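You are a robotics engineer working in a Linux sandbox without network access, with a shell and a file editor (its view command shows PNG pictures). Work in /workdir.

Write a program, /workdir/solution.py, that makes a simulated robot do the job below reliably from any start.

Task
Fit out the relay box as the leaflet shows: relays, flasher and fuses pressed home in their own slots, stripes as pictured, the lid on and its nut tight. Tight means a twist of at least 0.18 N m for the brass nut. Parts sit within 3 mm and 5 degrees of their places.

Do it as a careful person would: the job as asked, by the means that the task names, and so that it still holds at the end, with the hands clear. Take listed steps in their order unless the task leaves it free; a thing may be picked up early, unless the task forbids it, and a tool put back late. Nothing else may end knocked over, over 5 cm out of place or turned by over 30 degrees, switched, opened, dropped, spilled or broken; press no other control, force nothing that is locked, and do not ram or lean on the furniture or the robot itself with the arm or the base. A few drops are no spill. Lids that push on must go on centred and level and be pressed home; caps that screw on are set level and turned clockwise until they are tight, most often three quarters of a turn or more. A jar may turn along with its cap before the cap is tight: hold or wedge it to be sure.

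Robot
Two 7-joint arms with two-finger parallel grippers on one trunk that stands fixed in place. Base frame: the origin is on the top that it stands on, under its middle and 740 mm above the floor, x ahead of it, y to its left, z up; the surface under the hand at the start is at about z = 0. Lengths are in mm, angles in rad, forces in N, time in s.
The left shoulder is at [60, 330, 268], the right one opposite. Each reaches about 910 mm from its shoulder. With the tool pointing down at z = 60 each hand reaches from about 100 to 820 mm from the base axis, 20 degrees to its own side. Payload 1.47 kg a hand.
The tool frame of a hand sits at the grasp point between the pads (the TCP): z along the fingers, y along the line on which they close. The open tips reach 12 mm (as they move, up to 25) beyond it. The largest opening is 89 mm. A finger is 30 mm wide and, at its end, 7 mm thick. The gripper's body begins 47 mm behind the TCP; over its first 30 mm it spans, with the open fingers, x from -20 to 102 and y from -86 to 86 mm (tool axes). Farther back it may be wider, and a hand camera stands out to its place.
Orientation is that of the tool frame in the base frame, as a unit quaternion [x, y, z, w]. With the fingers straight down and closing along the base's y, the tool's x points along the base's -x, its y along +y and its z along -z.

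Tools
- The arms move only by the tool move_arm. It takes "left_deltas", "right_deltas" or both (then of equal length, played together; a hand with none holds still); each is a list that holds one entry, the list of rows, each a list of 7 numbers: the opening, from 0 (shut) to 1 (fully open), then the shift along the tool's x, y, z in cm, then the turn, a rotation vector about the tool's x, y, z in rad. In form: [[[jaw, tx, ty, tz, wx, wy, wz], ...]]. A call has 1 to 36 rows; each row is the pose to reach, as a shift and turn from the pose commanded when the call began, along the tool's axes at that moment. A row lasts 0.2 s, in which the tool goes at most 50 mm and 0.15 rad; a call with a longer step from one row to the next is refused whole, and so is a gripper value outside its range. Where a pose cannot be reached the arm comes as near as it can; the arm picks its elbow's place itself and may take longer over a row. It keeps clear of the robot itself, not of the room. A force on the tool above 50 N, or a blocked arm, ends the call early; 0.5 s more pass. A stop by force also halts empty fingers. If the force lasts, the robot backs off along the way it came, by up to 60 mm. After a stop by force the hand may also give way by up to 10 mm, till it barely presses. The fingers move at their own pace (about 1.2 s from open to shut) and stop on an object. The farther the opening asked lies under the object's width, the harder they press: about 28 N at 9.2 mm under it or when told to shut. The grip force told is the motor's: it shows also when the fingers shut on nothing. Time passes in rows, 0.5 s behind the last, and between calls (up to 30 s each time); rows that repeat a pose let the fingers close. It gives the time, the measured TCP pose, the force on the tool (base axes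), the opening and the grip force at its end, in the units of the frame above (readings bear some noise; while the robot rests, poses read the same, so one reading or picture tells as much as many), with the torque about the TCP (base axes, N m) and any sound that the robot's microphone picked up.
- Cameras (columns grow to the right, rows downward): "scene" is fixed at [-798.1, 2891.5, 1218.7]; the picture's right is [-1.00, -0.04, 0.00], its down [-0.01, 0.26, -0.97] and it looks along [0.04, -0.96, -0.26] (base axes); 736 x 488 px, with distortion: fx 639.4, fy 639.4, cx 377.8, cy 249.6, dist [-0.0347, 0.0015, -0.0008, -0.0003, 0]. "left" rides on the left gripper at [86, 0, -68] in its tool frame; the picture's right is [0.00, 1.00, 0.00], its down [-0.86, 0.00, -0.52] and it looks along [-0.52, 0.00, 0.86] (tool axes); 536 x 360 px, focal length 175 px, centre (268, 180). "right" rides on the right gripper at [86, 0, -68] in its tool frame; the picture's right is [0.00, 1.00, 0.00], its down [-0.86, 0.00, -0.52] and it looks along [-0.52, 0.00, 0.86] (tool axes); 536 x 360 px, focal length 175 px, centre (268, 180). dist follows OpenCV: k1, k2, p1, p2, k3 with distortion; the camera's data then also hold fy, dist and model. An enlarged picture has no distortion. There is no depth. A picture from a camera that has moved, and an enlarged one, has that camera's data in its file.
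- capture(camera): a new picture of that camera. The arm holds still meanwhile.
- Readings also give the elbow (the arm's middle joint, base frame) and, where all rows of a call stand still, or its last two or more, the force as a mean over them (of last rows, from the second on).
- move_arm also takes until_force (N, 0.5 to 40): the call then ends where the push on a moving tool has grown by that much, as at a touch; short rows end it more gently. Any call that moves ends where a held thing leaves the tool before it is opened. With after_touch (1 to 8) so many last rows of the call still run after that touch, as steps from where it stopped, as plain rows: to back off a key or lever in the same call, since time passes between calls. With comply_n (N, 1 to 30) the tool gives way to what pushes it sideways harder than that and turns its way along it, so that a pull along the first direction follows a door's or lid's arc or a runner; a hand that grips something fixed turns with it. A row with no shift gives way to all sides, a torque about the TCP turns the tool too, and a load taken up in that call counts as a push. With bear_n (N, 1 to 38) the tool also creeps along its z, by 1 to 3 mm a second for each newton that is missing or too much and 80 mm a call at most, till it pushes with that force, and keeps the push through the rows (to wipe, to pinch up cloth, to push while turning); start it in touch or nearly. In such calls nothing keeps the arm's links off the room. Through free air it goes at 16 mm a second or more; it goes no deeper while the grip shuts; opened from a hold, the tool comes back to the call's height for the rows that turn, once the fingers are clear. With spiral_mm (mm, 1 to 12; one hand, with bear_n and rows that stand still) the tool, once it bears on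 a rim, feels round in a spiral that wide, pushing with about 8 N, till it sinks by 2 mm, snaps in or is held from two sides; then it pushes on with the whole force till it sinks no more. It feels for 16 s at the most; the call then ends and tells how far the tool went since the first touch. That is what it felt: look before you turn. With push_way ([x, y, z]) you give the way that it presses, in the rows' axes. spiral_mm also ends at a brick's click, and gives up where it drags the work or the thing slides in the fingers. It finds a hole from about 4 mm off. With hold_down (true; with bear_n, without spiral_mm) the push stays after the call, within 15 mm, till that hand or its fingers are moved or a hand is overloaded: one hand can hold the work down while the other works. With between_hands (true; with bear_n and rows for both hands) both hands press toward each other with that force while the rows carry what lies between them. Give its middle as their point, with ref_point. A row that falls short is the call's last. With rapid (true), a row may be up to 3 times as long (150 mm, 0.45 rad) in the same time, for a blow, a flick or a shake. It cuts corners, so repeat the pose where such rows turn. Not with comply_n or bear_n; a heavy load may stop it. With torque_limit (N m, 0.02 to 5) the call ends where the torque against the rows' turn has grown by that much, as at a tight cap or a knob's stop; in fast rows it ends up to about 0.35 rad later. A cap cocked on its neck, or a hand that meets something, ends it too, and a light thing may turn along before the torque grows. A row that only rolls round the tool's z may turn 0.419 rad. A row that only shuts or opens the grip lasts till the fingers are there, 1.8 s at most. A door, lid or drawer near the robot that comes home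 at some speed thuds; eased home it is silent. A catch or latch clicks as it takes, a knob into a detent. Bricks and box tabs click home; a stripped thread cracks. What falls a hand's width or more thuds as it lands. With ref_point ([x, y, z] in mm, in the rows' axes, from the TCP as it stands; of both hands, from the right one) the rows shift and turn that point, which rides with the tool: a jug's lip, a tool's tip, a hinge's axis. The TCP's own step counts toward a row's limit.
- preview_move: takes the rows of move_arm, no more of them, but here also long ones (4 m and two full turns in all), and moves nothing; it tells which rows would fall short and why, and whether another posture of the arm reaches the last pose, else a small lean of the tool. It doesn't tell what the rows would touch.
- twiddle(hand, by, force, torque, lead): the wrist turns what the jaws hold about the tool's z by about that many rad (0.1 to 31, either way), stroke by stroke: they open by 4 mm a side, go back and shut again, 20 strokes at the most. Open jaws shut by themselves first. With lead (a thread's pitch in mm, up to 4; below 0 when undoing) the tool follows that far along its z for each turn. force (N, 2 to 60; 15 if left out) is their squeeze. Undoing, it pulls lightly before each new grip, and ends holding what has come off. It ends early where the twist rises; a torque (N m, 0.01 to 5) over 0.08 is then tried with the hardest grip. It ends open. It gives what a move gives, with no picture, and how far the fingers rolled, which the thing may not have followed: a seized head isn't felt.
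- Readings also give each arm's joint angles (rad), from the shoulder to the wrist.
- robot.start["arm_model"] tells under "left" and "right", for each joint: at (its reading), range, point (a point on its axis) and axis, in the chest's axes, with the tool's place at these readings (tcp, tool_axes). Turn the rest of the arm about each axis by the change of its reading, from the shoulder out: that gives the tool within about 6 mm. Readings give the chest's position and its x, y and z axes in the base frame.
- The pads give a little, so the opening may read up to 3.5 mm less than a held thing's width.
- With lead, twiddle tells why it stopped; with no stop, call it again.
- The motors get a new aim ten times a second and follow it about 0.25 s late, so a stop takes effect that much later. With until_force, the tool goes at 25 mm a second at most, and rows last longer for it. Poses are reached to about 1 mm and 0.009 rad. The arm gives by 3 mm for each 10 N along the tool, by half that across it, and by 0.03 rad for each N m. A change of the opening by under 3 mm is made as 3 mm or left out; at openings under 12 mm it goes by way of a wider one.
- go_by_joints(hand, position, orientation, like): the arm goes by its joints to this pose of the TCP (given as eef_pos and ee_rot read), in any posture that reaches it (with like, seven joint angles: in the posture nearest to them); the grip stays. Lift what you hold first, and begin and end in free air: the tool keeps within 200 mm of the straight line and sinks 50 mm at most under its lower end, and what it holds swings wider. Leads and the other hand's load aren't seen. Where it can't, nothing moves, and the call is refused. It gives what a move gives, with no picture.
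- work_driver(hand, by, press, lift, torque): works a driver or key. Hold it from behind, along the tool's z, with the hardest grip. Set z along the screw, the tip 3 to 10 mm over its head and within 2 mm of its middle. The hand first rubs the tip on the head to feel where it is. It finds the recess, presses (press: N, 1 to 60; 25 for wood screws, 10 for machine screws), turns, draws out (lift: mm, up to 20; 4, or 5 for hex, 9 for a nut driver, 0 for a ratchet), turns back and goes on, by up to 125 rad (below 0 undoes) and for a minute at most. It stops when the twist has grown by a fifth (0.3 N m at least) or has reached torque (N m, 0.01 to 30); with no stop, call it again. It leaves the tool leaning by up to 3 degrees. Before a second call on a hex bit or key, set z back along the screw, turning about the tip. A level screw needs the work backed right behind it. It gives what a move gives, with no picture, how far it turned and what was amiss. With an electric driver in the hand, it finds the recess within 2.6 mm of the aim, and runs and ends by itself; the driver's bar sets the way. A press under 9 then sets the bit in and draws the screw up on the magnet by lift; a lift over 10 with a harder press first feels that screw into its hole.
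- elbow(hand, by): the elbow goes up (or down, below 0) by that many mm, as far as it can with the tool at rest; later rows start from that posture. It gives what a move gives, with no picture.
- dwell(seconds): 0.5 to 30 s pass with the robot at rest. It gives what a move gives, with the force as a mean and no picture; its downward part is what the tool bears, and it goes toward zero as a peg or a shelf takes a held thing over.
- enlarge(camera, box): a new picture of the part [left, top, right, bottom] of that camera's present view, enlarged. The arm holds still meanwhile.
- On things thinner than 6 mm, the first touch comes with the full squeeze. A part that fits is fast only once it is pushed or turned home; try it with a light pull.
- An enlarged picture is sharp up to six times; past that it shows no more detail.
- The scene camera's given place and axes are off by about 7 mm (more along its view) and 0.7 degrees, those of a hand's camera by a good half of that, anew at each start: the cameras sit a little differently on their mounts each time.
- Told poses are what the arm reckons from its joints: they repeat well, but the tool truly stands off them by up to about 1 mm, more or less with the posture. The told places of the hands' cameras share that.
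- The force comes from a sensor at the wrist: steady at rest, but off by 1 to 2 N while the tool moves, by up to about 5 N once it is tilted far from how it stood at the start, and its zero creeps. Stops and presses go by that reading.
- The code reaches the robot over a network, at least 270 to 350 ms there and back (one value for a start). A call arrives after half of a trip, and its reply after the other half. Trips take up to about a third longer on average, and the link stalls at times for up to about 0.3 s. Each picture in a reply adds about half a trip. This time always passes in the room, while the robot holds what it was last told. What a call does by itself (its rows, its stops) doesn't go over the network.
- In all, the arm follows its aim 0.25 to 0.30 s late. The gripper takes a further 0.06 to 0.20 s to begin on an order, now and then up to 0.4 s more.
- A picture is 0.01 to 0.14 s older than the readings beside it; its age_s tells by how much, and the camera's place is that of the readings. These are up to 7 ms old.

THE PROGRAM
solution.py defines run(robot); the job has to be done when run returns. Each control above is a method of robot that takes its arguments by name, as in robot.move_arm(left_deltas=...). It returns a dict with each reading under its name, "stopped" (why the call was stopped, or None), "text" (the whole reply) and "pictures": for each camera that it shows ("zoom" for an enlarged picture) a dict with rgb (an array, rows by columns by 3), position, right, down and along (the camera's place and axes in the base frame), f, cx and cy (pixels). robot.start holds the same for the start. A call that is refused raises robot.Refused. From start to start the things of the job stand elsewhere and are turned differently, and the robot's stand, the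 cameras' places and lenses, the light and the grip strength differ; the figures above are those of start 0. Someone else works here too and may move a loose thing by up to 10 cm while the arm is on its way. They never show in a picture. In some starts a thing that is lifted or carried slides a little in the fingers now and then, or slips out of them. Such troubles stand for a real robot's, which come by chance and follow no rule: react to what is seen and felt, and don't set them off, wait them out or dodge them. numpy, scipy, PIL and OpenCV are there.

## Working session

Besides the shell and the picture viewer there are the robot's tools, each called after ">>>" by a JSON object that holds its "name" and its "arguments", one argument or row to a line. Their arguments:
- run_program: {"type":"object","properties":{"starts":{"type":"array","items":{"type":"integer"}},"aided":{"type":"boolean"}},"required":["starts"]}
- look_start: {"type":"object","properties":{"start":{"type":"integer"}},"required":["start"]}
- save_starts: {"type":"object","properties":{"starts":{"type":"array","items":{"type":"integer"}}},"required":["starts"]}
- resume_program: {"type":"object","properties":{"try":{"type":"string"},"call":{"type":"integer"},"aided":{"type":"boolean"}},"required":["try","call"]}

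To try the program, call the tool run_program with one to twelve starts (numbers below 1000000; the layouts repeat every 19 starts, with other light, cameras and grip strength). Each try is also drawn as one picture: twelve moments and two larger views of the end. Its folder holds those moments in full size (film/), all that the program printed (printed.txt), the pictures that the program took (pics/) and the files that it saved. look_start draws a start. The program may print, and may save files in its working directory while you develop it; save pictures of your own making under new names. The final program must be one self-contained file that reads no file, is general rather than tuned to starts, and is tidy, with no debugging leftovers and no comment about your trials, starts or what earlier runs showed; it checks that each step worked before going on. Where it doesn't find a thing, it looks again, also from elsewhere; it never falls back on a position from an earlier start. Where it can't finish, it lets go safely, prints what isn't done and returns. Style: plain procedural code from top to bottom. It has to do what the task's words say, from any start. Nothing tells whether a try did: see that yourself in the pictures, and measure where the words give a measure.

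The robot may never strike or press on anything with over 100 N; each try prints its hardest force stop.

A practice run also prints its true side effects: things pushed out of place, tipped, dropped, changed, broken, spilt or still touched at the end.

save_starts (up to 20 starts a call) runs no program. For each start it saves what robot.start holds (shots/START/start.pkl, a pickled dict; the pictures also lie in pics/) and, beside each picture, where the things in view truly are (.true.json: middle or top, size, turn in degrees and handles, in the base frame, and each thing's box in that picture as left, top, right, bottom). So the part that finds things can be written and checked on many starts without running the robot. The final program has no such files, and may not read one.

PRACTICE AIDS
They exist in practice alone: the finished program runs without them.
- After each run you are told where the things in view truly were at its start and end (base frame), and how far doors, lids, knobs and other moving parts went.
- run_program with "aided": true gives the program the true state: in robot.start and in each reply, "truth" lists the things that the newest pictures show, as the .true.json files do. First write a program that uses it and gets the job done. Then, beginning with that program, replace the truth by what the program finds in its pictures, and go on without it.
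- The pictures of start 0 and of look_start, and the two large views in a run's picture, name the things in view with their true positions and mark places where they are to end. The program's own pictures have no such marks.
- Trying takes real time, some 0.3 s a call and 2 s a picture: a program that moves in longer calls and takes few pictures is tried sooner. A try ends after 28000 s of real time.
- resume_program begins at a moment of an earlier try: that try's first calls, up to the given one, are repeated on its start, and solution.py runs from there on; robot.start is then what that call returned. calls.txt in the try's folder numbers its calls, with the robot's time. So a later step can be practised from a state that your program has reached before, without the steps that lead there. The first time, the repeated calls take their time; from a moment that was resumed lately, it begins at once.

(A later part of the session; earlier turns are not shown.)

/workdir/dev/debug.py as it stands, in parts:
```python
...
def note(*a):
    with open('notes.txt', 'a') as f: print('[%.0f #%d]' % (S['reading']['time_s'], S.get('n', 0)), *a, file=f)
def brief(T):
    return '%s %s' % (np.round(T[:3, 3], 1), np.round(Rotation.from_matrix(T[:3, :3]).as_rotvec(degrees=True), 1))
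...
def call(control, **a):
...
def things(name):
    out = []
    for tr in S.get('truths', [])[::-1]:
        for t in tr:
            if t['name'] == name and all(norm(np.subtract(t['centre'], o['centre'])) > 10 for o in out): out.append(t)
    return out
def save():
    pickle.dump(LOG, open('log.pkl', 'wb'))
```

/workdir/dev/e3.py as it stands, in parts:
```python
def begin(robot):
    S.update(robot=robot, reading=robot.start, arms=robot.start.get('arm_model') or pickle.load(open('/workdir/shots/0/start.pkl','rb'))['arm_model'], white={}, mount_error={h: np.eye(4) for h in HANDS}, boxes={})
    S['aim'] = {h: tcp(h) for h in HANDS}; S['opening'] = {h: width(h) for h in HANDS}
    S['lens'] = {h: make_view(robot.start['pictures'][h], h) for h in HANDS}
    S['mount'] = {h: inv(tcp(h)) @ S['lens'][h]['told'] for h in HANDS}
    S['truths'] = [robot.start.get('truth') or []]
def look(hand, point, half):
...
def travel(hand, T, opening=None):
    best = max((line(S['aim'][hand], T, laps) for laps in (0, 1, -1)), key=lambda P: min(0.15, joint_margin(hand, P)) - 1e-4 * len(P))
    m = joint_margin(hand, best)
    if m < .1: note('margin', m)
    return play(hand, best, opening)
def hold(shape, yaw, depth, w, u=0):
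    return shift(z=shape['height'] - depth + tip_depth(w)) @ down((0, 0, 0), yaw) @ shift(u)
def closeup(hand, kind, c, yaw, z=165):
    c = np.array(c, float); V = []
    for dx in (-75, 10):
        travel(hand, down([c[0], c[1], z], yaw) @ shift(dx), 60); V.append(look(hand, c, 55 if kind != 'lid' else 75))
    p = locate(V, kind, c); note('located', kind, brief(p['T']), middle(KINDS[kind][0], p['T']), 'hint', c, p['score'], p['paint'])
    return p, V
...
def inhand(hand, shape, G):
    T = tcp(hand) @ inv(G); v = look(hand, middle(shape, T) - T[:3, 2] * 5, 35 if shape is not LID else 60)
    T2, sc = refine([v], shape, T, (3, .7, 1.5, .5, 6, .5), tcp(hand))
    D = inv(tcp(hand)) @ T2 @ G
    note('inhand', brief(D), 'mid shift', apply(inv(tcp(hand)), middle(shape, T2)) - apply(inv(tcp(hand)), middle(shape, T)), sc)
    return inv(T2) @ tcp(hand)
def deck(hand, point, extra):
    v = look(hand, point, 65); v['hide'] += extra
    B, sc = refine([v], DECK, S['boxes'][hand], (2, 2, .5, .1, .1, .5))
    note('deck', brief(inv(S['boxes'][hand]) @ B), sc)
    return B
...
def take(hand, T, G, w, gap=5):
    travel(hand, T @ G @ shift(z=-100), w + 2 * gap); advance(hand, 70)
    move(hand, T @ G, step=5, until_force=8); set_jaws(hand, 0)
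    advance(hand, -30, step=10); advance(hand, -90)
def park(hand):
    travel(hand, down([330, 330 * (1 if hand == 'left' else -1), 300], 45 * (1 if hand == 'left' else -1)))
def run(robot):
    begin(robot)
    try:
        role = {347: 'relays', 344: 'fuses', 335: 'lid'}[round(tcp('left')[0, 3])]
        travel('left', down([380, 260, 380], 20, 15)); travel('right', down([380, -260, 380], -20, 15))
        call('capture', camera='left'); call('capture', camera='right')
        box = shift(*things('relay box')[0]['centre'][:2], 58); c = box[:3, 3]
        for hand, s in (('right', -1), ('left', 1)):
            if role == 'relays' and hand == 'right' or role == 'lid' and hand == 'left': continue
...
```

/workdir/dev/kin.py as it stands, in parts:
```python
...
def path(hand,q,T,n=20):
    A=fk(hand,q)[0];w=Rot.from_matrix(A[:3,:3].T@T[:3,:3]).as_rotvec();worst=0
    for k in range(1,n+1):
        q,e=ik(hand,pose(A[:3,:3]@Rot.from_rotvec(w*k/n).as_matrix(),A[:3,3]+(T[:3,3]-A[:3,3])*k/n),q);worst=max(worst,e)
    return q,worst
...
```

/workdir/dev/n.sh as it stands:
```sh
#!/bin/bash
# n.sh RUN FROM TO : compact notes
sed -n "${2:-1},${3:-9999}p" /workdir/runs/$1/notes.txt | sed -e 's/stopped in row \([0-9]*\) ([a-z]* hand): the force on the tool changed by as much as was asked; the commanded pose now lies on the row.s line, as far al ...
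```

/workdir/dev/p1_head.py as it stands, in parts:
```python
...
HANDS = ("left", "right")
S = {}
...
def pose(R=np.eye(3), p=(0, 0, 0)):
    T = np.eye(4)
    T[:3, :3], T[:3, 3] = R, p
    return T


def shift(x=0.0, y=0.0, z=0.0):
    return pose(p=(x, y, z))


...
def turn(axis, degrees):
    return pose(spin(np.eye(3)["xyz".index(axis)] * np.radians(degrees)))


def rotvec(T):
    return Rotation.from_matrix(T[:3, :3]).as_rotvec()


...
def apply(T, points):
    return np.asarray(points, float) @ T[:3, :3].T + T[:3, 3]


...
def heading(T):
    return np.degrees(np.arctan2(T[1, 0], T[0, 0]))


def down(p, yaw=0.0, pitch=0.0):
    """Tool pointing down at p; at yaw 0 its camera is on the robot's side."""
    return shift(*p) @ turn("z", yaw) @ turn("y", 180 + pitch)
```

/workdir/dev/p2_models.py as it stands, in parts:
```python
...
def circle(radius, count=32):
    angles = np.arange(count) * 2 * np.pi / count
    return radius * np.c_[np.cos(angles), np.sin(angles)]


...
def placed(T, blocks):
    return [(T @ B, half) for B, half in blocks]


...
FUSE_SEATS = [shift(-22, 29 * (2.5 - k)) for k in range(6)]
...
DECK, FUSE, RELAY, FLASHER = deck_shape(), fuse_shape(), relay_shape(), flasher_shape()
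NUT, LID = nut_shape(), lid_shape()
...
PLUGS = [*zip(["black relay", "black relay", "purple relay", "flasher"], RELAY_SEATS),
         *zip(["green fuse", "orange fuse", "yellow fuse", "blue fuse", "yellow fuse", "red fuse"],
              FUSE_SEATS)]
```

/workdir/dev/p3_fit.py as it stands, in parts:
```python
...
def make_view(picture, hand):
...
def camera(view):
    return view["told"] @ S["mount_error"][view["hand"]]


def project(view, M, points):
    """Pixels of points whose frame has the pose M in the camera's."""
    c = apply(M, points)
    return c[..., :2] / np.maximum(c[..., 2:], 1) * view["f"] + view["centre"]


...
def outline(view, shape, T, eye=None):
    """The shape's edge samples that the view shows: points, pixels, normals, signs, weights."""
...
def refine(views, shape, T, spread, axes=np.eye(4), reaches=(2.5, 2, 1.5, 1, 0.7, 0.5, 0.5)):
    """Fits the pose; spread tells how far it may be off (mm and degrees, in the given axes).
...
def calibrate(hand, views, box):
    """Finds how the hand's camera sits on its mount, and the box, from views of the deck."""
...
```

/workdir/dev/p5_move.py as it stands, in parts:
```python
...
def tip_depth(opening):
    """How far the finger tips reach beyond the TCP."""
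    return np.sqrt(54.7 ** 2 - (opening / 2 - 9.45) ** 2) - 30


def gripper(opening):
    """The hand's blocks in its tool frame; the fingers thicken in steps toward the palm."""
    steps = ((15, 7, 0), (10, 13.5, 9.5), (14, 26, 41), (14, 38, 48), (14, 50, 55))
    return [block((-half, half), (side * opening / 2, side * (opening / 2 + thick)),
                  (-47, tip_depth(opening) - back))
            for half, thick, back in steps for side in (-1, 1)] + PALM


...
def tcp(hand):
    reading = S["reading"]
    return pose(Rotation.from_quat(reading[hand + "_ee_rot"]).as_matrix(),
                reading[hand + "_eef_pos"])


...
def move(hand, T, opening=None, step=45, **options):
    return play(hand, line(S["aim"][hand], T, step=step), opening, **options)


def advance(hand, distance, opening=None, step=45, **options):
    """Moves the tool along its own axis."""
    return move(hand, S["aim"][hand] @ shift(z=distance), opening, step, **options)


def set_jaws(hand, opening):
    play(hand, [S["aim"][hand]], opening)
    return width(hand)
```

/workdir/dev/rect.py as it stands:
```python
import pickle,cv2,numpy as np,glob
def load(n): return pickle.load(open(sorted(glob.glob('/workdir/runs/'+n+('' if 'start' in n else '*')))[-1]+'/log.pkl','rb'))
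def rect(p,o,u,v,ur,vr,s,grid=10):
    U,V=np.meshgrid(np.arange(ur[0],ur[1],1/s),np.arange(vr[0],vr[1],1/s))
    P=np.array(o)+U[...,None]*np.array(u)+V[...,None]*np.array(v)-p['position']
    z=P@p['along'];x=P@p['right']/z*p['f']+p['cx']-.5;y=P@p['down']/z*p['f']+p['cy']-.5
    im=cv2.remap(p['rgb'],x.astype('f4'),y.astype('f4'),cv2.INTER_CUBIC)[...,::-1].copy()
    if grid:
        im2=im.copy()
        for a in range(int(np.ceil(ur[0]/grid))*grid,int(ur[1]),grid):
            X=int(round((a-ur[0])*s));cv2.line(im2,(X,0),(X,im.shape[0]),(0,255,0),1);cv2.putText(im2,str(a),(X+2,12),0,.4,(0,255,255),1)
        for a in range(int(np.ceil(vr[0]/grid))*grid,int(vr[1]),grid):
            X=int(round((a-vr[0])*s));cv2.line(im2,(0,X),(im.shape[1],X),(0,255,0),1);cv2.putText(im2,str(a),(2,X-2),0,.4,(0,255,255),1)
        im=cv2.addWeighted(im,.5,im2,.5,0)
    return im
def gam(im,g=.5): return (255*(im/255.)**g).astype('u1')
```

View /workdir/v/a.png

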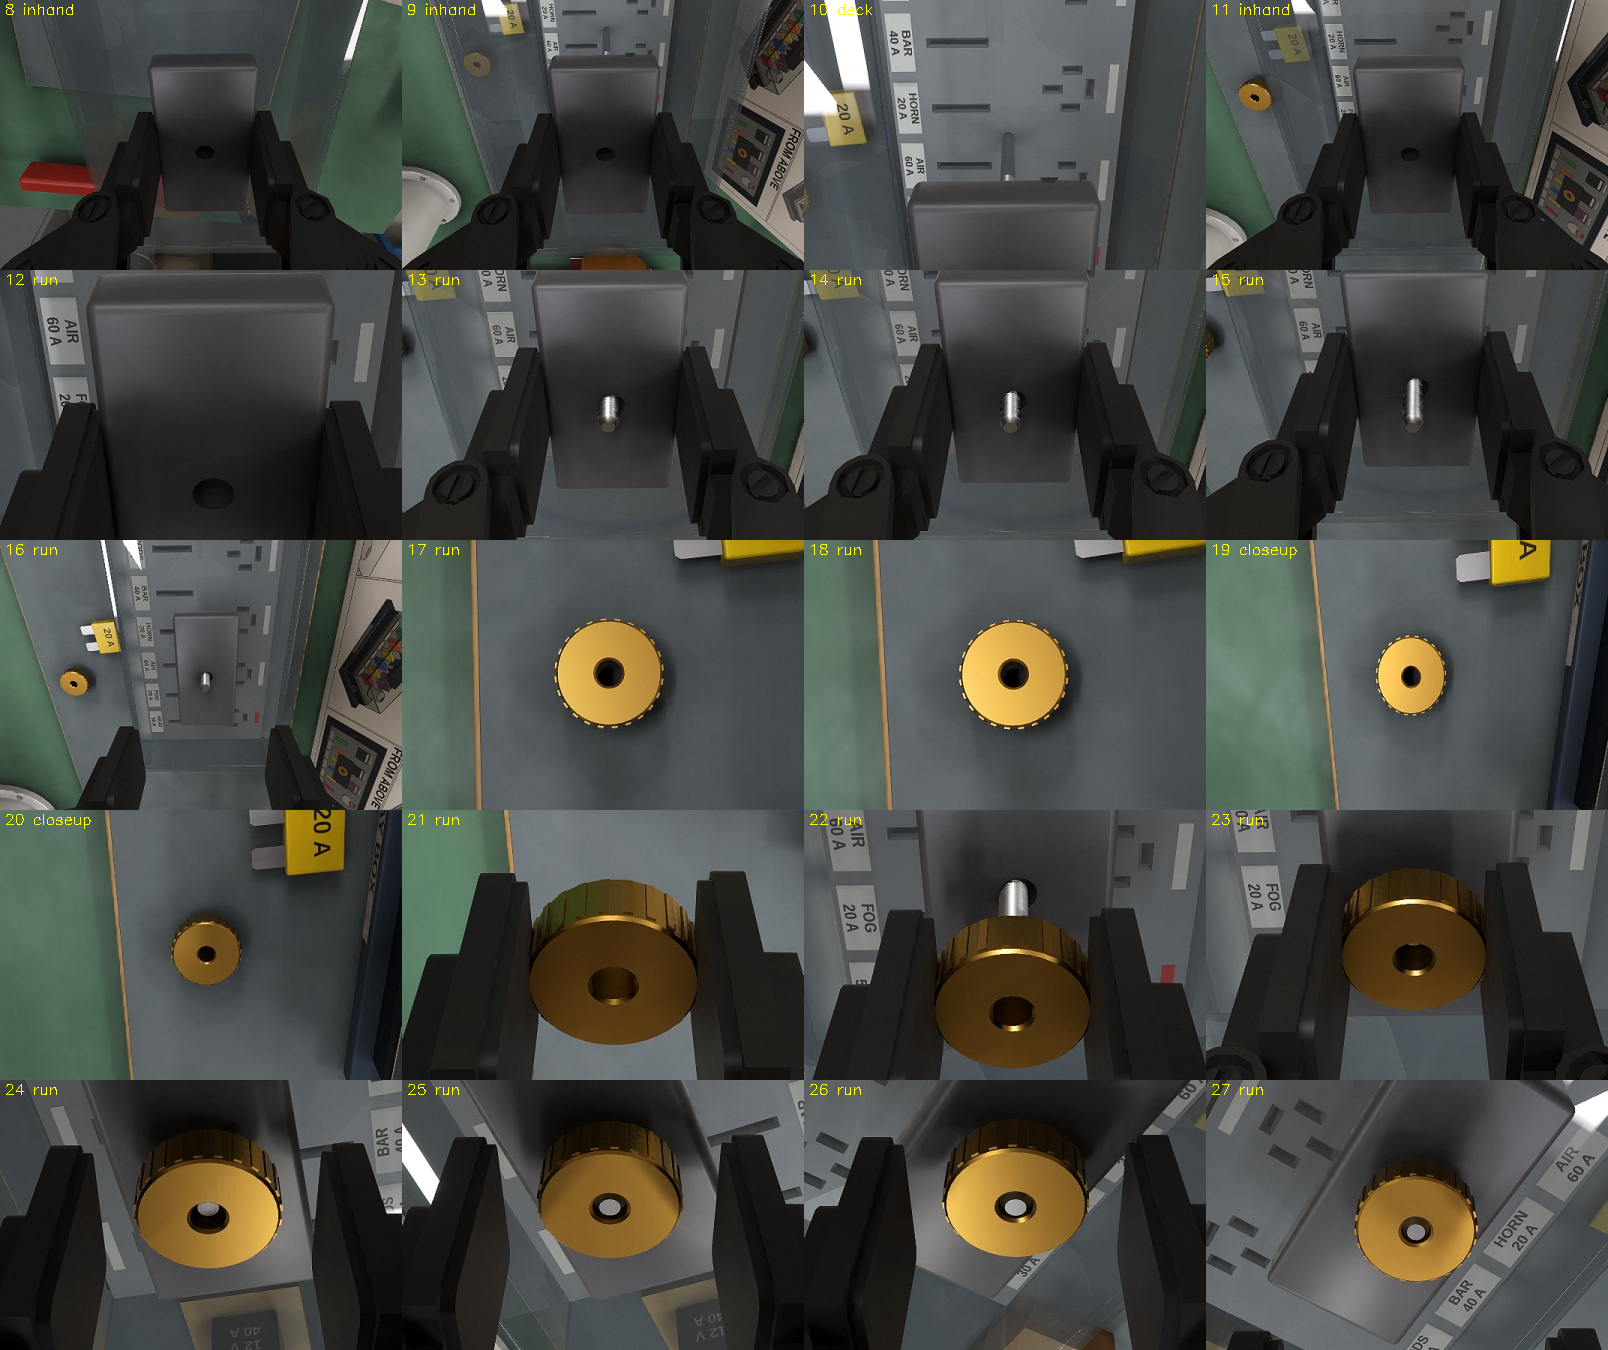

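View /workdir/runs/007_start14/film.png

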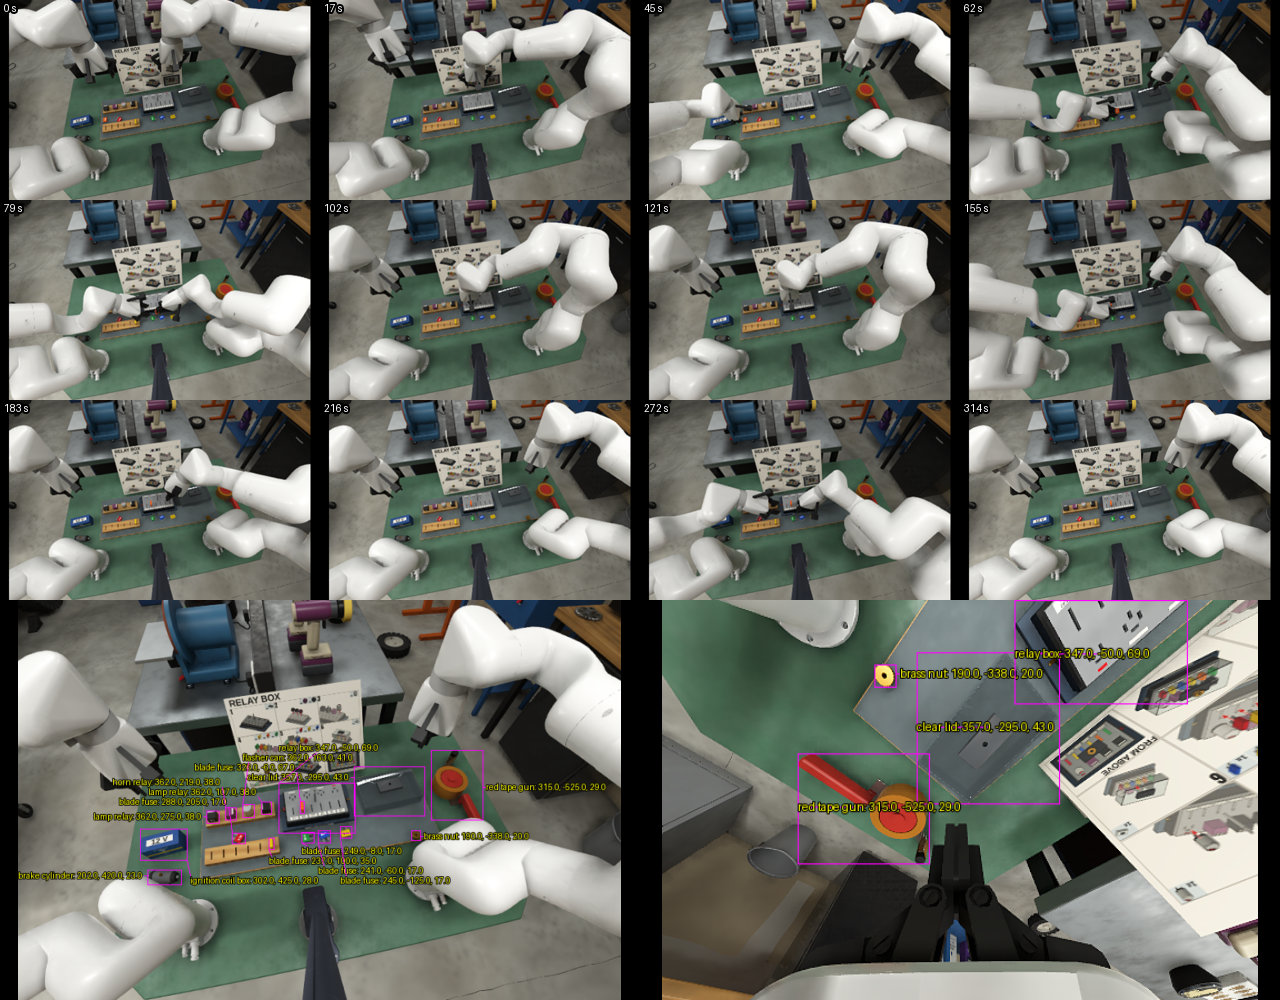

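```bash
cd /workdir && python - <<'EOF'
s=open('dev/e3.py').read()
s=s[:s.index('def run(robot)')]
open('dev/e_common.py','w').write(s)
EOF
cat > dev/e4.py <<'EOF'
def run(robot):
    begin(robot)
    try:
        hand = 'left'
        travel('left', down([380, 260, 380], 20, 15)); park('right')
        call('capture', camera='left')
        box = shift(*things('relay box')[0]['centre'][:2], 58); c = box[:3, 3]
        V = [look(hand, c, 110)]
        for yaw, pitch, d in ((160, 10, (-50, 0, 170)), (80, 0, (0, 40, 190)), (0, 0, (20, 0, 150))):
            travel(hand, down(c + d, yaw, pitch)); V.append(look(hand, c, 90))
        B = S['box'] = S['boxes'][hand] = calibrate(hand, V, box); note('box', brief(S['box']))
        F = [t for t in S['truths'][1] if t['name'] == 'blade fuse']
        kinds = [k for k, _ in PLUGS[4:]]
        k = [i for i, t in enumerate(F) if t['tilt'] == 0][0]; seat = FUSE_SEATS[k]
        p, V = closeup(hand, kinds[k], (*F[k]['centre'][:2], 41), 90)
        T, sc = refine(V, FUSE, shift(*F[k]['centre'][:2], 30), (3, 3, 2, .1, .1, 2)); note('upright', brief(T), sc)
        u = 4.5 * (k in (2, 3)); G = hold(FUSE, 0, 11, 9, u)
        if T[0, 3] < 200: Gp = turn('z', 180) @ G
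        else: Gp = G
        take(hand, T, Gp, 9)
        travel(hand, B @ seat @ shift(z=110) @ G); move(hand, B @ seat @ shift(z=20) @ G)
        G2 = inhand(hand, FUSE, G); G = shift(0, G2[1, 3] - G[1, 3], 0) @ G
        B = deck(hand, (B @ seat)[:3, 3], placed(tcp(hand) @ inv(G), FUSE['blocks']))
        move(hand, B @ seat @ shift(z=13) @ G)
        h = lambda: note('   H', (inv(B @ seat) @ tcp(hand) @ inv(G))[:3, 3].round(1), S['reading'][hand + '_force'])
        A = S['aim'][hand].copy()
        for n in range(24):
            ok = advance(hand, 1.6); h()
            if not ok or S['reading'][hand + '_force'][2] > 43: break
        look(hand, (B @ seat)[:3, 3], 30)
        set_jaws(hand, 15); advance(hand, -40)
        v = look(hand, (B @ seat)[:3, 3], 45); T, sc = refine([v], FUSE, B @ seat @ shift(z=2), (.3, .3, 4, 1, 1, 1)); note('after', brief(inv(B @ seat) @ T), sc)
        set_jaws(hand, 0); G = hold(FUSE, 0, 0, 0, u)
        move(hand, B @ seat @ shift(z=12) @ G); advance(hand, 20, step=3, until_force=4); h()
        for n in range(12):
            ok = advance(hand, 6 if n < 2 else 2); h()
            if not ok or S['reading'][hand + '_force'][2] > 45: break
        advance(hand, -65)
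        v = look(hand, (B @ seat)[:3, 3], 45); T, sc = refine([v], FUSE, B @ seat @ shift(z=2), (.3, .3, 4, 1, 1, 1)); note('after', brief(inv(B @ seat) @ T), sc)
        note([t['centre'] for t in S['truth_now'] if t['name'] == 'blade fuse'])
        G = hold(FUSE, 0, 11, 9, u); set_jaws(hand, 18); move(hand, T @ G, step=10); set_jaws(hand, 0); h()
        for n in range(10): advance(hand, -1.6); h()
        set_jaws(hand, 15); advance(hand, -120)
        for n, f in enumerate([f for f in F if f['tilt'] == 90 and f['centre'][0] > c[0] + 40][:2]):
            q = np.array(f['centre'], float)
            travel(hand, down((*q[:2], 160), 20), 0); move(hand, down((*q[:2], 55), 20)); advance(hand, 20, step=3, until_force=3)
            A = S['aim'][hand]; way = np.array([0, -35. if n == 0 else 35., 0])
            if n == 0: move(hand, shift(*way) @ A, step=3, bear_n=5)
            else: advance(hand, 3); move(hand, shift(*way) @ S['aim'][hand], step=3)
            advance(hand, -110); look(hand, q, 60); note('dragged', q, way, [t['centre'] for t in S['truth_now'] if t['name'] == 'blade fuse'])
    except Exception:
        note(traceback.format_exc()); print(traceback.format_exc()[-600:])
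    finally:
        save()
EOF
cat dev/p1_head.py dev/p2_models.py dev/p3_fit.py dev/p4_find.py dev/p5_move.py dev/debug.py dev/e_common.py dev/e4.py > solution.py && python -c "import solution" && echo ok
```

```text
ok
```

>>> {"name": "run_program", "arguments": {
  "starts": [3,16],
  "aided": true
}}

```text
start 3: the program ran to its end; ended at 135 s after 93 calls; force stops 1, the hardest at 51 N; side effects: none; picture: runs/008_start3/film.png
truly, at the start (base frame, mm): clear lid middle [358.0, -231.0, 43.0], turned 64.0 degrees; blade fuse middle [296.0, 296.0, 17.0], turned 59.0 degrees; blade fuse middle [428.0, 343.0, 17.0], turned -70.0 degrees; blade fuse middle [292.0, 358.0, 17.0], turned 88.0 degrees; blade fuse middle [420.0, 277.0, 17.0], turned -26.0 degrees; blade fuse middle [247.0, 160.0, 17.0], turned -131.0 degrees; blade fuse middle [237.0, 236.0, 35.0], turned -90.0 degrees; lamp relay middle [362.0, 375.0, 38.0], turned -90.0 degrees; lamp relay middle [362.0, 207.0, 38.0], turned 0.0 degrees; horn relay middle [362.0, 319.0, 38.0], turned -180.0 degrees; flasher can middle [362.0, 263.0, 41.0], turned -90.0 degrees; brass nut middle [167.0, -32.0, 12.0], turned 24.0 degrees; wiring leaflet middle [567.0, 152.0, 133.0], turned -89.0 degrees; relay box middle [347.0, 50.0, 69.0], turned -90.0 degrees; wiring board middle [312.0, 50.0, 15.0], turned -90.0 degrees; disc sander plug middle [800.0, 192.0, 200.0], turned 180.0 degrees
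truly, at the end (base frame, mm): clear lid middle [358.0, -232.0, 43.0], turned 64.0 degrees; blade fuse middle [296.0, 296.0, 17.0], turned 60.0 degrees; blade fuse middle [428.0, 342.0, 17.0], turned 1.0 degrees; blade fuse middle [292.0, 358.0, 17.0], turned 90.0 degrees; blade fuse middle [419.0, 274.0, 17.0], turned 1.0 degrees; blade fuse middle [248.0, 159.0, 17.0], turned -132.0 degrees; blade fuse middle [325.0, -23.0, 73.0], turned -90.0 degrees; lamp relay middle [362.0, 374.0, 38.0], turned -90.0 degrees; lamp relay middle [362.0, 206.0, 38.0], turned 0.0 degrees; horn relay middle [362.0, 318.0, 38.0], turned -180.0 degrees; flasher can middle [362.0, 262.0, 41.0], turned -90.0 degrees; brass nut middle [167.0, -32.0, 12.0], turned 23.0 degrees; wiring leaflet middle [567.0, 152.0, 133.0], turned -89.0 degrees; ignition coil box middle [302.0, 525.0, 28.0], turned -84.0 degrees; red tape gun middle [315.0, -425.0, 29.0], turned 0.0 degrees; wiring board middle [312.0, 49.0, 15.0], turned -90.0 degrees

start 16: the program ran to its end; ended at 130 s after 92 calls; force stops 1, the hardest at 51 N; side effects: none; picture: runs/008_start16/film.png
truly, at the start (base frame, mm): clear lid middle [249.0, -324.0, 43.0], turned 178.0 degrees; blade fuse middle [282.0, 264.0, 17.0], turned -146.0 degrees; blade fuse middle [237.0, 280.0, 35.0], turned -90.0 degrees; blade fuse middle [426.0, 245.0, 17.0], turned -88.0 degrees; blade fuse middle [313.0, 316.0, 17.0], turned 81.0 degrees; blade fuse middle [419.0, 329.0, 13.0], turned 90.0 degrees; blade fuse middle [442.0, 177.0, 17.0], turned 1.0 degrees; lamp relay middle [362.0, 275.0, 38.0], turned -90.0 degrees; lamp relay middle [362.0, 107.0, 38.0], turned 0.0 degrees; horn relay middle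 [362.0, 219.0, 38.0], turned -180.0 degrees; flasher can middle [362.0, 163.0, 41.0], turned -90.0 degrees; brass nut middle [226.0, -2.0, 20.0], turned 115.0 degrees; relay box middle [347.0, -50.0, 69.0], turned -90.0 degrees; wiring leaflet middle [581.0, -42.0, 133.0], turned -90.0 degrees; wiring board middle [312.0, -50.0, 15.0], turned -90.0 degrees; ignition coil box middle [302.0, 425.0, 28.0], turned -84.0 degrees
truly, at the end (base frame, mm): clear lid middle [249.0, -324.0, 43.0], turned 178.0 degrees; blade fuse middle [283.0, 264.0, 17.0], turned -146.0 degrees; blade fuse middle [325.0, 16.0, 63.0], turned 3.0 degrees; blade fuse middle [426.0, 243.0, 17.0], turned -87.0 degrees; blade fuse middle [313.0, 315.0, 17.0], turned 81.0 degrees; blade fuse middle [419.0, 329.0, 13.0], turned 90.0 degrees; blade fuse middle [443.0, 177.0, 17.0], turned 3.0 degrees; lamp relay middle [362.0, 275.0, 38.0], turned -90.0 degrees; lamp relay middle [362.0, 107.0, 38.0], turned 0.0 degrees; horn relay middle [362.0, 219.0, 38.0], turned 180.0 degrees; flasher can middle [362.0, 163.0, 41.0], turned -90.0 degrees; brass nut middle [226.0, -2.0, 20.0], turned 115.0 degrees; ignition coil box middle [302.0, 425.0, 28.0], turned -84.0 degrees; wiring leaflet middle [581.0, -42.0, 133.0], turned -90.0 degrees; relay box middle [347.0, -51.0, 69.0], turned -90.0 degrees; wiring board middle [312.0, -50.0, 15.0], turned -90.0 degrees
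```

```bash
cd /workdir && for s in 3 16; do echo == $s; dev/n.sh 008_start$s 14 999 200 | grep -v ' pic ' | grep -e ' H ' -e heard -e after -e inhand -e upright -e dragged -e stopped -e bear -e TOUCH -e located | sed -e 's/^\[[0-9]* #[0-9]*\]//' | tr '\n' ';' ; echo; done
```

```text
== 3
 located red fuse [236.3 237.3 29.5] [2.9 -0.1 -0.1] [236.3 236.75 40.26] hint [237. 236. 41.] 0.8380395937541913 1.0; upright [236.3 236.9 29. ] [0. -0. -0.1] 0.7168577028656908; inhand [-0.6 0.8 0.1] [0.1 -0.4 -0.1] mid shift [-0.77 0.81 0.1 ] 0.8395341152466542; H [-0.2 0.7 11.5] [0.1, -0.1, 0.2]; H [-0.2 1. 9.5] [0.5, 0.4, 0.4]; H [0. 0.8 8.8] [0.0, 1.9, 2.9]; H [0.2 0.7 8.3] [-0.6, 2.4, 4.7]; H [0.3 0.5 7.6] [-0.9, 3.1, 6.8]; H [0.6 0.6 7. ] [-0.5, 3.8, 8.5]; H [0.5 0.6 5. ] [0.0, 3.3, 7.3]; H [0.5 0.5 4.6] [-0.5, 4.1, 9.3]; H [0.7 0.4 4.2] [-1.2, 4.8, 12.1]; H [0.7 0.3 3.8] [-1.8, 5.9, 14.2]; H [1. 0. 3.4] [-2.9, 7.1, 17.8]; H [1. -0.2 3. ] [-3.7, 8.1, 20.1]; H [0.9 -0.2 2.6] [-4.5, 8.9, 22.3]; H [0.9 -0.1 2.5] [-5.4, 8.5, 24.3]; mv1 l [325.2 -23.1 91.5] cam0 F [-5.0, 9.3, 21.9] w 9.2 heard: snap; H [0.9 -0.3 -1.4] [-5.0, 9.3, 21.9]; H [0.9 -0.4 -1.4] [-5.6, 10.2, 24.0]; H [1. -0.4 -1.5] [-6.9, 12.0, 28.3]; H [1. -0.4 -1.5] [-8.4, 12.1, 32.0]; H [1. -0.5 -1.5] [-9.0, 12.9, 34.1]; H [1.1 -0.5 -1.5] [-10.4, 14.6, 38.5]; H [1.1 -0.6 -1.6] [-11.2, 15.7, 40.6]; H [1.9 -0.4 -3.8] [-10.4, 15.7, 40.4]; H [2.1 -0.4 -4.7] [-9.3, 16.8, 41.3]; H [2.6 -0.3 -6.3] [-9.2, 15.6, 41.1]; after [-0. -0.3 0.4] [0.7 0.3 0.2] 0.7488267561502794; mv7 l [325. -21.3 104. ] z[-0.01 0. -1. ] cam-0 F [-0.2, 0.0, 1.3] w 0.0 uf4 TOUCH row6; H [0.4 0.7 0.7] [-0.2, 0.0, 1.3]; H [0.5 0.1 0.6] [-4.1, 4.7, 13.2]; H [0.7 -0.8 0.3] [-8.2, 9.4, 26.3]; H [0.7 -0.9 0.3] [-9.8, 10.7, 30.5]; H [0.8 -1.1 0.3] [-11.2, 12.6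, 34.7]; H [0.9 -1.2 0.2] [-10.7, 14.0, 38.3]; H [0.9 -1.3 0.2] [-12.0, 14.0, 41.8]; mv1 l [325. -23.2 103.9] cam-0 F [-0.9, 1.1, 3.4] w 0.0 stops so far: 1, the hardest at 51 N stopped in row 1 (left hand): the force on the tool passed its limit at 51 N (the readings are fro; H [0.6 -1.4 0.6] [-0.9, 1.1, 3.4]; after [0. -0.4 3. ] [1.2 -0.2 0.1] 0.7710864180458189; H [0.8 -0. 3.2] [-0.2, -0.4, 0.5]; H [0.8 -0. 3.2] [0.5, -1.1, -2.2]; H [0.7 -0. 3.2] [1.6, -2.5, -7.1]; H [0.7 -0. 3.2] [2.2, -3.4, -9.3]; H [0.6 0. 3.3] [3.5, -5.3, -13.9]; H [-0.3 0.3 3.8] [3.7, -4.3, -14.4]; H [-0.4 0.4 4.9] [2.4, -3.9, -13.9]; H [-0.6 0. 10.8] [-1.5, 2.3, -4.0]; mv1 l [324. -23.1 108.3] z[0. 0.02 -1. ] cam-0 F [0.1, 0.2, 0.1] w 9.2 heard: pop stops so far: 1, the hardest at 51 N; H [-0.2 -0.5 15.4] [0.1, 0.2, 0.1]; H [0. -0.7 17.6] [0.3, 0.1, 0.5]; H [0.1 -0.4 18.4] [-0.1, 0.1, 0.2]; mv7 l [428.3 343.2 45. ] z[0.01 0.01 -1. ] cam20 F [-0.1, -0.4, 0.8] w 0.0 uf3 stops so far: 1, the hardest at 51 N TOUCH row5; mv12 l [428.5 308.4 36.5] z[0.01 0. -1. ] cam20 F [-0.3, 0.3, 0.1] w 0.0 {'bear_n': 5} stops so far: 1, the hardest at 51 N; dragged [428. 343. 17.] [0. -35. 0.] [[296.0, 296.0, 17.0], [428.0, 342.0, 17.0], [292.0, 358.0, 17.0], [421.0, 275.0, 17.0], [248.0, 159.0, 17.0], [325.0, -23.0, 73.0]]; mv7 l [420.1 276.7 45.1] z[-0.01 -0. -1. ] cam20 F [-0.1, 0.0, 0.1] w 0.0 uf3 stops so far: 1, the hardest at 51 N TOUCH row5; dragged [420. 277. 17.] [0. 35. 0.] [[296.0, 296.0, 17.0], [428.0, 342.0, 17.0], [292.0, 358.0, 17.0], [419.0, 274.0, 17.0], [248.0, 159.0, 17.0], [325.0, -23.0, 73.0]];
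== 16
 located orange fuse [237.7 281.5 29. ] [-0.1 -3.4 179.1] [237.64 281.07 39.78] hint [237. 280. 41.] 0.8165277278159442 1.0; upright [237.6 280.8 29.1] [0. 0. -0.3] 0.7888525698336086; inhand [-0.8 0.6 0. ] [0.1 0.7 -0.1] mid shift [-0.51 0.54 0.05] 0.8090011627299858; H [-0.8 0.6 11. ] [0.2, 0.0, 0.0]; H [-0.6 0.6 9.9] [0.2, -0.2, 0.3]; H [-0.3 0.3 8.9] [0.2, 0.6, 2.5]; H [-0.2 0.2 8.4] [-0.8, 1.3, 5.0]; H [-0.1 0.2 7.8] [-1.2, 2.9, 6.9]; H [0.1 0.2 7.3] [-0.8, 3.9, 9.2]; H [0.1 0.2 4.9] [-0.4, 3.4, 8.9]; H [0.2 0.1 4.5] [-0.9, 4.2, 11.3]; H [0.1 -0.1 4.1] [-1.6, 5.0, 13.9]; H [0.1 -0.1 4. ] [-1.8, 4.3, 15.8]; H [0.1 -0.2 3.6] [-2.8, 5.4, 19.7]; H [0.2 -0.2 2.9] [-3.5, 6.4, 22.2]; H [0.1 -0.3 2.6] [-4.6, 7.8, 25.8]; H [0.3 -0.4 2.4] [-5.5, 8.9, 28.3]; mv1 l [326.1 -7.5 91.6] z[-0.01 0. -1. ] cam-0 F [-4.9, 8.3, 23.3] w 9.1 heard: snap; H [0.3 -0.5 -1.6] [-4.9, 8.3, 23.3]; H [0.3 -0.5 -1.6] [-5.5, 8.7, 25.7]; H [0.3 -0.5 -1.6] [-7.0, 11.0, 31.4]; H [0.3 -0.5 -1.6] [-8.0, 12.2, 34.1]; H [0.4 -0.5 -1.6] [-9.7, 13.9, 38.9]; H [0.7 -0.6 -3.1] [-10.1, 14.5, 40.5]; H [1.4 -0.5 -4.6] [-9.5, 14.1, 39.9]; H [1.5 -0.1 -5.9] [-8.0, 14.7, 40.5]; H [1.8 -0.5 -7.1] [-7.8, 14.6, 40.9]; H [2.2 -0.4 -8.4] [-8.1, 14.4, 40.7]; after [0. -0.2 0.7] [0.5 -0. -0.2] 0.8088190461125406; mv7 l [324.9 -6.8 103.9] z[0.01 0.01 -1. ] cam-0 F [0.0, 0.3, 0.8] w 0.0 uf4 TOUCH row6; H [-0.4 -0.3 0.3] [0.0, 0.3, 0.8]; H [-0.4 -0.5 0.1] [-2.8, 3.6, 13.1]; H [-0.2 -0.9 0.4] [-7.6, 9.0, 27.7]; H [-0.2 -1.4 0.4] [-8.9, 10.9, 32.8]; H [-0.2 -1.6 0. ] [-10.1, 11.8, 36.8]; H [-0.1 -1.7 0. ] [-11.3, 13.5, 41.6]; mv1 l [325.1 -8.6 103.9] z[0. 0.01 -1. ] cam-0 F [-1.1, 0.8, 3.0] w 0.0 stops so far: 1, the hardest at 51 N stopped in row 1 (left hand): the force on the tool passed its limit at 51 N (the ; H [-0.5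 -2.1 0.3] [-1.1, 0.8, 3.0]; after [-0. -0.6 3.1] [0.9 -0.2 -0.2] 0.8334370064717405; H [0.6 -0.2 2.5] [0.0, -0.1, 0.2]; H [0.5 -0.2 2.5] [1.1, -2.0, -5.7]; H [0.4 -0.2 2.5] [1.6, -2.6, -8.4]; H [0.5 -0.3 2.5] [3.1, -4.5, -13.4]; H [0.4 -0.2 2.5] [3.6, -5.7, -16.0]; H [0.1 -0.3 4.3] [3.2, -4.6, -16.0]; H [-0.1 -0.4 5.2] [2.7, -3.5, -15.5]; mv1 l [325.6 -7. 107. ] z[0.01 0.02 -1. ] cam-0 F [0.0, -0.2, -0.4] w 9.1 heard: pop stops so far: 1, the hardest at 51 N; H [0.3 -0. 13.8] [0.0, -0.2, -0.4]; H [0.2 -0. 14.8] [0.0, -0.2, 0.0]; H [0.1 -0.1 16.7] [0.2, -0.3, -0.2]; H [0.1 -0.1 18.8] [0.0, -0.1, -0.3]; mv7 l [426.1 243.7 45.2] cam20 F [0.0, -0.4, 0.6] w 0.0 uf3 stops so far: 1, the hardest at 51 N TOUCH row5; mv12 l [425.7 208.5 38.9] cam20 F [-0.2, 0.0, 0.0] w 0.0 {'bear_n': 5} stops so far: 1, the hardest at 51 N; dragged [426. 245. 17.] [0. -35. 0.] [[283.0, 264.0, 17.0], [325.0, 16.0, 63.0], [426.0, 243.0, 17.0], [313.0, 315.0, 17.0], [419.0, 329.0, 13.0], [443.0, 177.0, 17.0]]; mv7 l [441.4 175.7 45.2] z[-0. 0.01 -1. ] cam20 F [-0.3, -0.4, 0.7] w 0.0 uf3 stops so far: 1, the hardest at 51 N TOUCH row6; dragged [442. 177. 17.] [0. 35. 0.] [[283.0, 264.0, 17.0], [325.0, 16.0, 63.0], [426.0, 243.0, 17.0], [313.0, 315.0, 17.0], [419.0, 329.0, 13.0], [443.0, 177.0, 17.0]];
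```

```bash
cd /workdir
cat > dev/off.py <<'EOF'
import sys,pickle,time,glob;sys.path.insert(0,'/workdir/dev')
from rect import load,rect,gam
for f in sorted(glob.glob('/workdir/dev/p[0-9]_*.py')): exec(open(f).read())
np.set_printoptions(precision=2, suppress=True, linewidth=170)
def brief(T): return '%s %s' % (np.round(T[:3, 3], 1), np.round(Rotation.from_matrix(T[:3, :3]).as_rotvec(degrees=True), 1))
def draw(view,shape,T,sc=1.5,col=(0,255,0),g=1):
    im=cv2.resize(gam(view['rgb'],g)[...,::-1],None,fx=sc,fy=sc,interpolation=cv2.INTER_CUBIC).copy()
    for sh,TT in (zip(shape,T) if isinstance(shape,list) else [(shape,T)]):
        for u in outline(view,sh,TT)[1]: cv2.circle(im,tuple(np.rint(((u+.5)*sc-.5)*8).astype(int)),8,col,-1,cv2.LINE_AA,3)
    return im
def crop(view,shape,T,half=28,size=400,g=.7,dots=True):
    M=inv(camera(view));c=apply(T,(0,0,(shape['height']-shape['pins']*(shape is not LID))/2));u=project(view,M,c);sc=size/2/(half*view['f']/apply(M,c)[2])
    A=np.array([[sc,0,size/2-sc*u[0]],[0,sc,size/2-sc*u[1]]])
    im=cv2.warpAffine(gam(view['rgb'],g)[...,::-1].copy(),A,(size,size),flags=cv2.INTER_CUBIC)
    if dots:
        for p in outline(view,shape,T)[1]: cv2.circle(im,tuple(np.rint((A@[*p,1])*8).astype(int)),8,(0,255,0),-1,cv2.LINE_AA,3)
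    return im
def sheet(ims,cols=3):
    ims=list(ims)
    while len(ims)%cols: ims.append(ims[0]*0)
    cv2.imwrite('/workdir/v/a.png',np.vstack([np.hstack(ims[i:i+cols]) for i in range(0,len(ims),cols)]))
def views_of(run):
    L=load(run)
    V=[dict(make_view(p,p['hand']),name=p['name'],truth=p['truth'],tcp=p['tcp'],width=p['width'],state=p.get('state')) for p in L]
    for v in V: v['hide']=[b for h in HANDS for b in placed(v['tcp'][h],gripper(v['width'][h])[:-4])]
    return V
def restore(v): S.update(pickle.loads(v['state']))
def setup(run,quiet=False):
    S['mount_error']={h:np.eye(4) for h in HANDS};S['white']={}
    V=views_of(run)
    c=[t for p in V for t in p['truth'] if t['name']=='relay box'][0]['centre']
    for h in HANDS:
        t=time.time()
        B=calibrate(h,[v for v in V if v['hand']==h and v['name'][:4] in ('deck','surv')],shift(c[0],c[1],58))
        X=S['mount_error'][h]
        if not quiet: print(run,h,X[:3,3],np.degrees(rotvec(X)),'box',B[:3,3]-[c[0],c[1],58],round(heading(B),2),round(time.time()-t,1))
    return V,B
EOF
cat > /tmp/t.py <<'EOF'
exec(open('/workdir/dev/off.py').read())
V=views_of('007_start0');restore(V[10]);ims=[]
print([(i,v['name']) for i,v in enumerate(V)])
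def hold(shape, yaw, depth, w, u=0):
    return shift(z=shape['height'] - depth + tip_depth(w)) @ down((0, 0, 0), yaw) @ shift(u)
for i,sh,yaw in((8,RELAY,90),(16,RELAY,0),(32,FLASHER,0)):
    v=V[i];T=v['tcp']['left']@inv(hold(sh,yaw,12,28));T2,sc=refine([v],sh,T,(3,1.5,1.5,.5,.01,.5),v['tcp']['left']);ims.append(crop(v,sh,T2,24,520));print(brief(inv(T)@T2))
V=views_of('008_start3');restore(V[-1])
i=[i for i,v in enumerate(V) if v['name']=='inhand'][0]
v=V[i];T=v['tcp']['left']@inv(hold(FUSE,0,11,9));T2,sc=refine([v],FUSE,T,(3,1.5,1.5,.5,.01,.5),v['tcp']['left']);ims.append(crop(v,FUSE,T2,24,520));print(brief(inv(T)@T2))
V=views_of('007_start14');restore(V[12])
G = pose(np.array([(0, 0, 1), (-1, 0, 0), (0, -1, 0)]).T, (0, tip_depth(29) - 4.45 + 1.3, -8))
v=V[12];T=v['tcp']['left']@inv(G);T2,sc=refine([v],FUSE,T,(3,1.5,1.5,.5,.01,.5),v['tcp']['left']);ims.append(crop(v,FUSE,T2,24,520));print(brief(inv(T)@T2))
V=views_of('007_start13');restore(V[12])
v=V[21];T=v['tcp']['right']@inv(hold(NUT,0,8,27));T2,sc=refine([v],NUT,T,(3,1.5,1.5,.5,.01,.5),v['tcp']['right']);ims.append(crop(v,NUT,T2,24,520));print(brief(inv(T)@T2))
sheet(ims)
EOF
python /tmp/t.py
```

```text
[(0, '<module>'), (1, '<module>'), (2, 'run'), (3, 'run'), (4, 'run'), (5, 'run'), (6, 'closeup'), (7, 'closeup'), (8, 'inhand'), (9, 'deck'), (10, 'seat_part'), (11, 'seat_part'), (12, 'seat_part'), (13, 'seat_part'), (14, 'closeup'), (15, 'closeup'), (16, 'inhand'), (17, 'deck'), (18, 'seat_part'), (19, 'seat_part'), (20, 'seat_part'), (21, 'seat_part'), (22, 'closeup'), (23, 'closeup'), (24, 'inhand'), (25, 'deck'), (26, 'seat_part'), (27, 'seat_part'), (28, 'seat_part'), (29, 'seat_part'), (30, 'closeup'), (31, 'closeup'), (32, 'inhand'), (33, 'deck'), (34, 'seat_part'), (35, 'seat_part'), (36, 'seat_part'),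 (37, 'seat_part')]
[-1.   0.6 -0.7] [-0.  0. -0.]
[-0.2  0.6 -0.5] [-0.3 -0.   0.1]
[-0.3  0.8 -1. ] [ 0.2  0.  -0.1]
[ 0.7  0.9 -0. ] [-0.  -0.   0.1]
[-0.1 -0.6  0.4] [-0. -0. -0.]
[ 0.  -0.1 -0.1] [0. 0. 0.]
```

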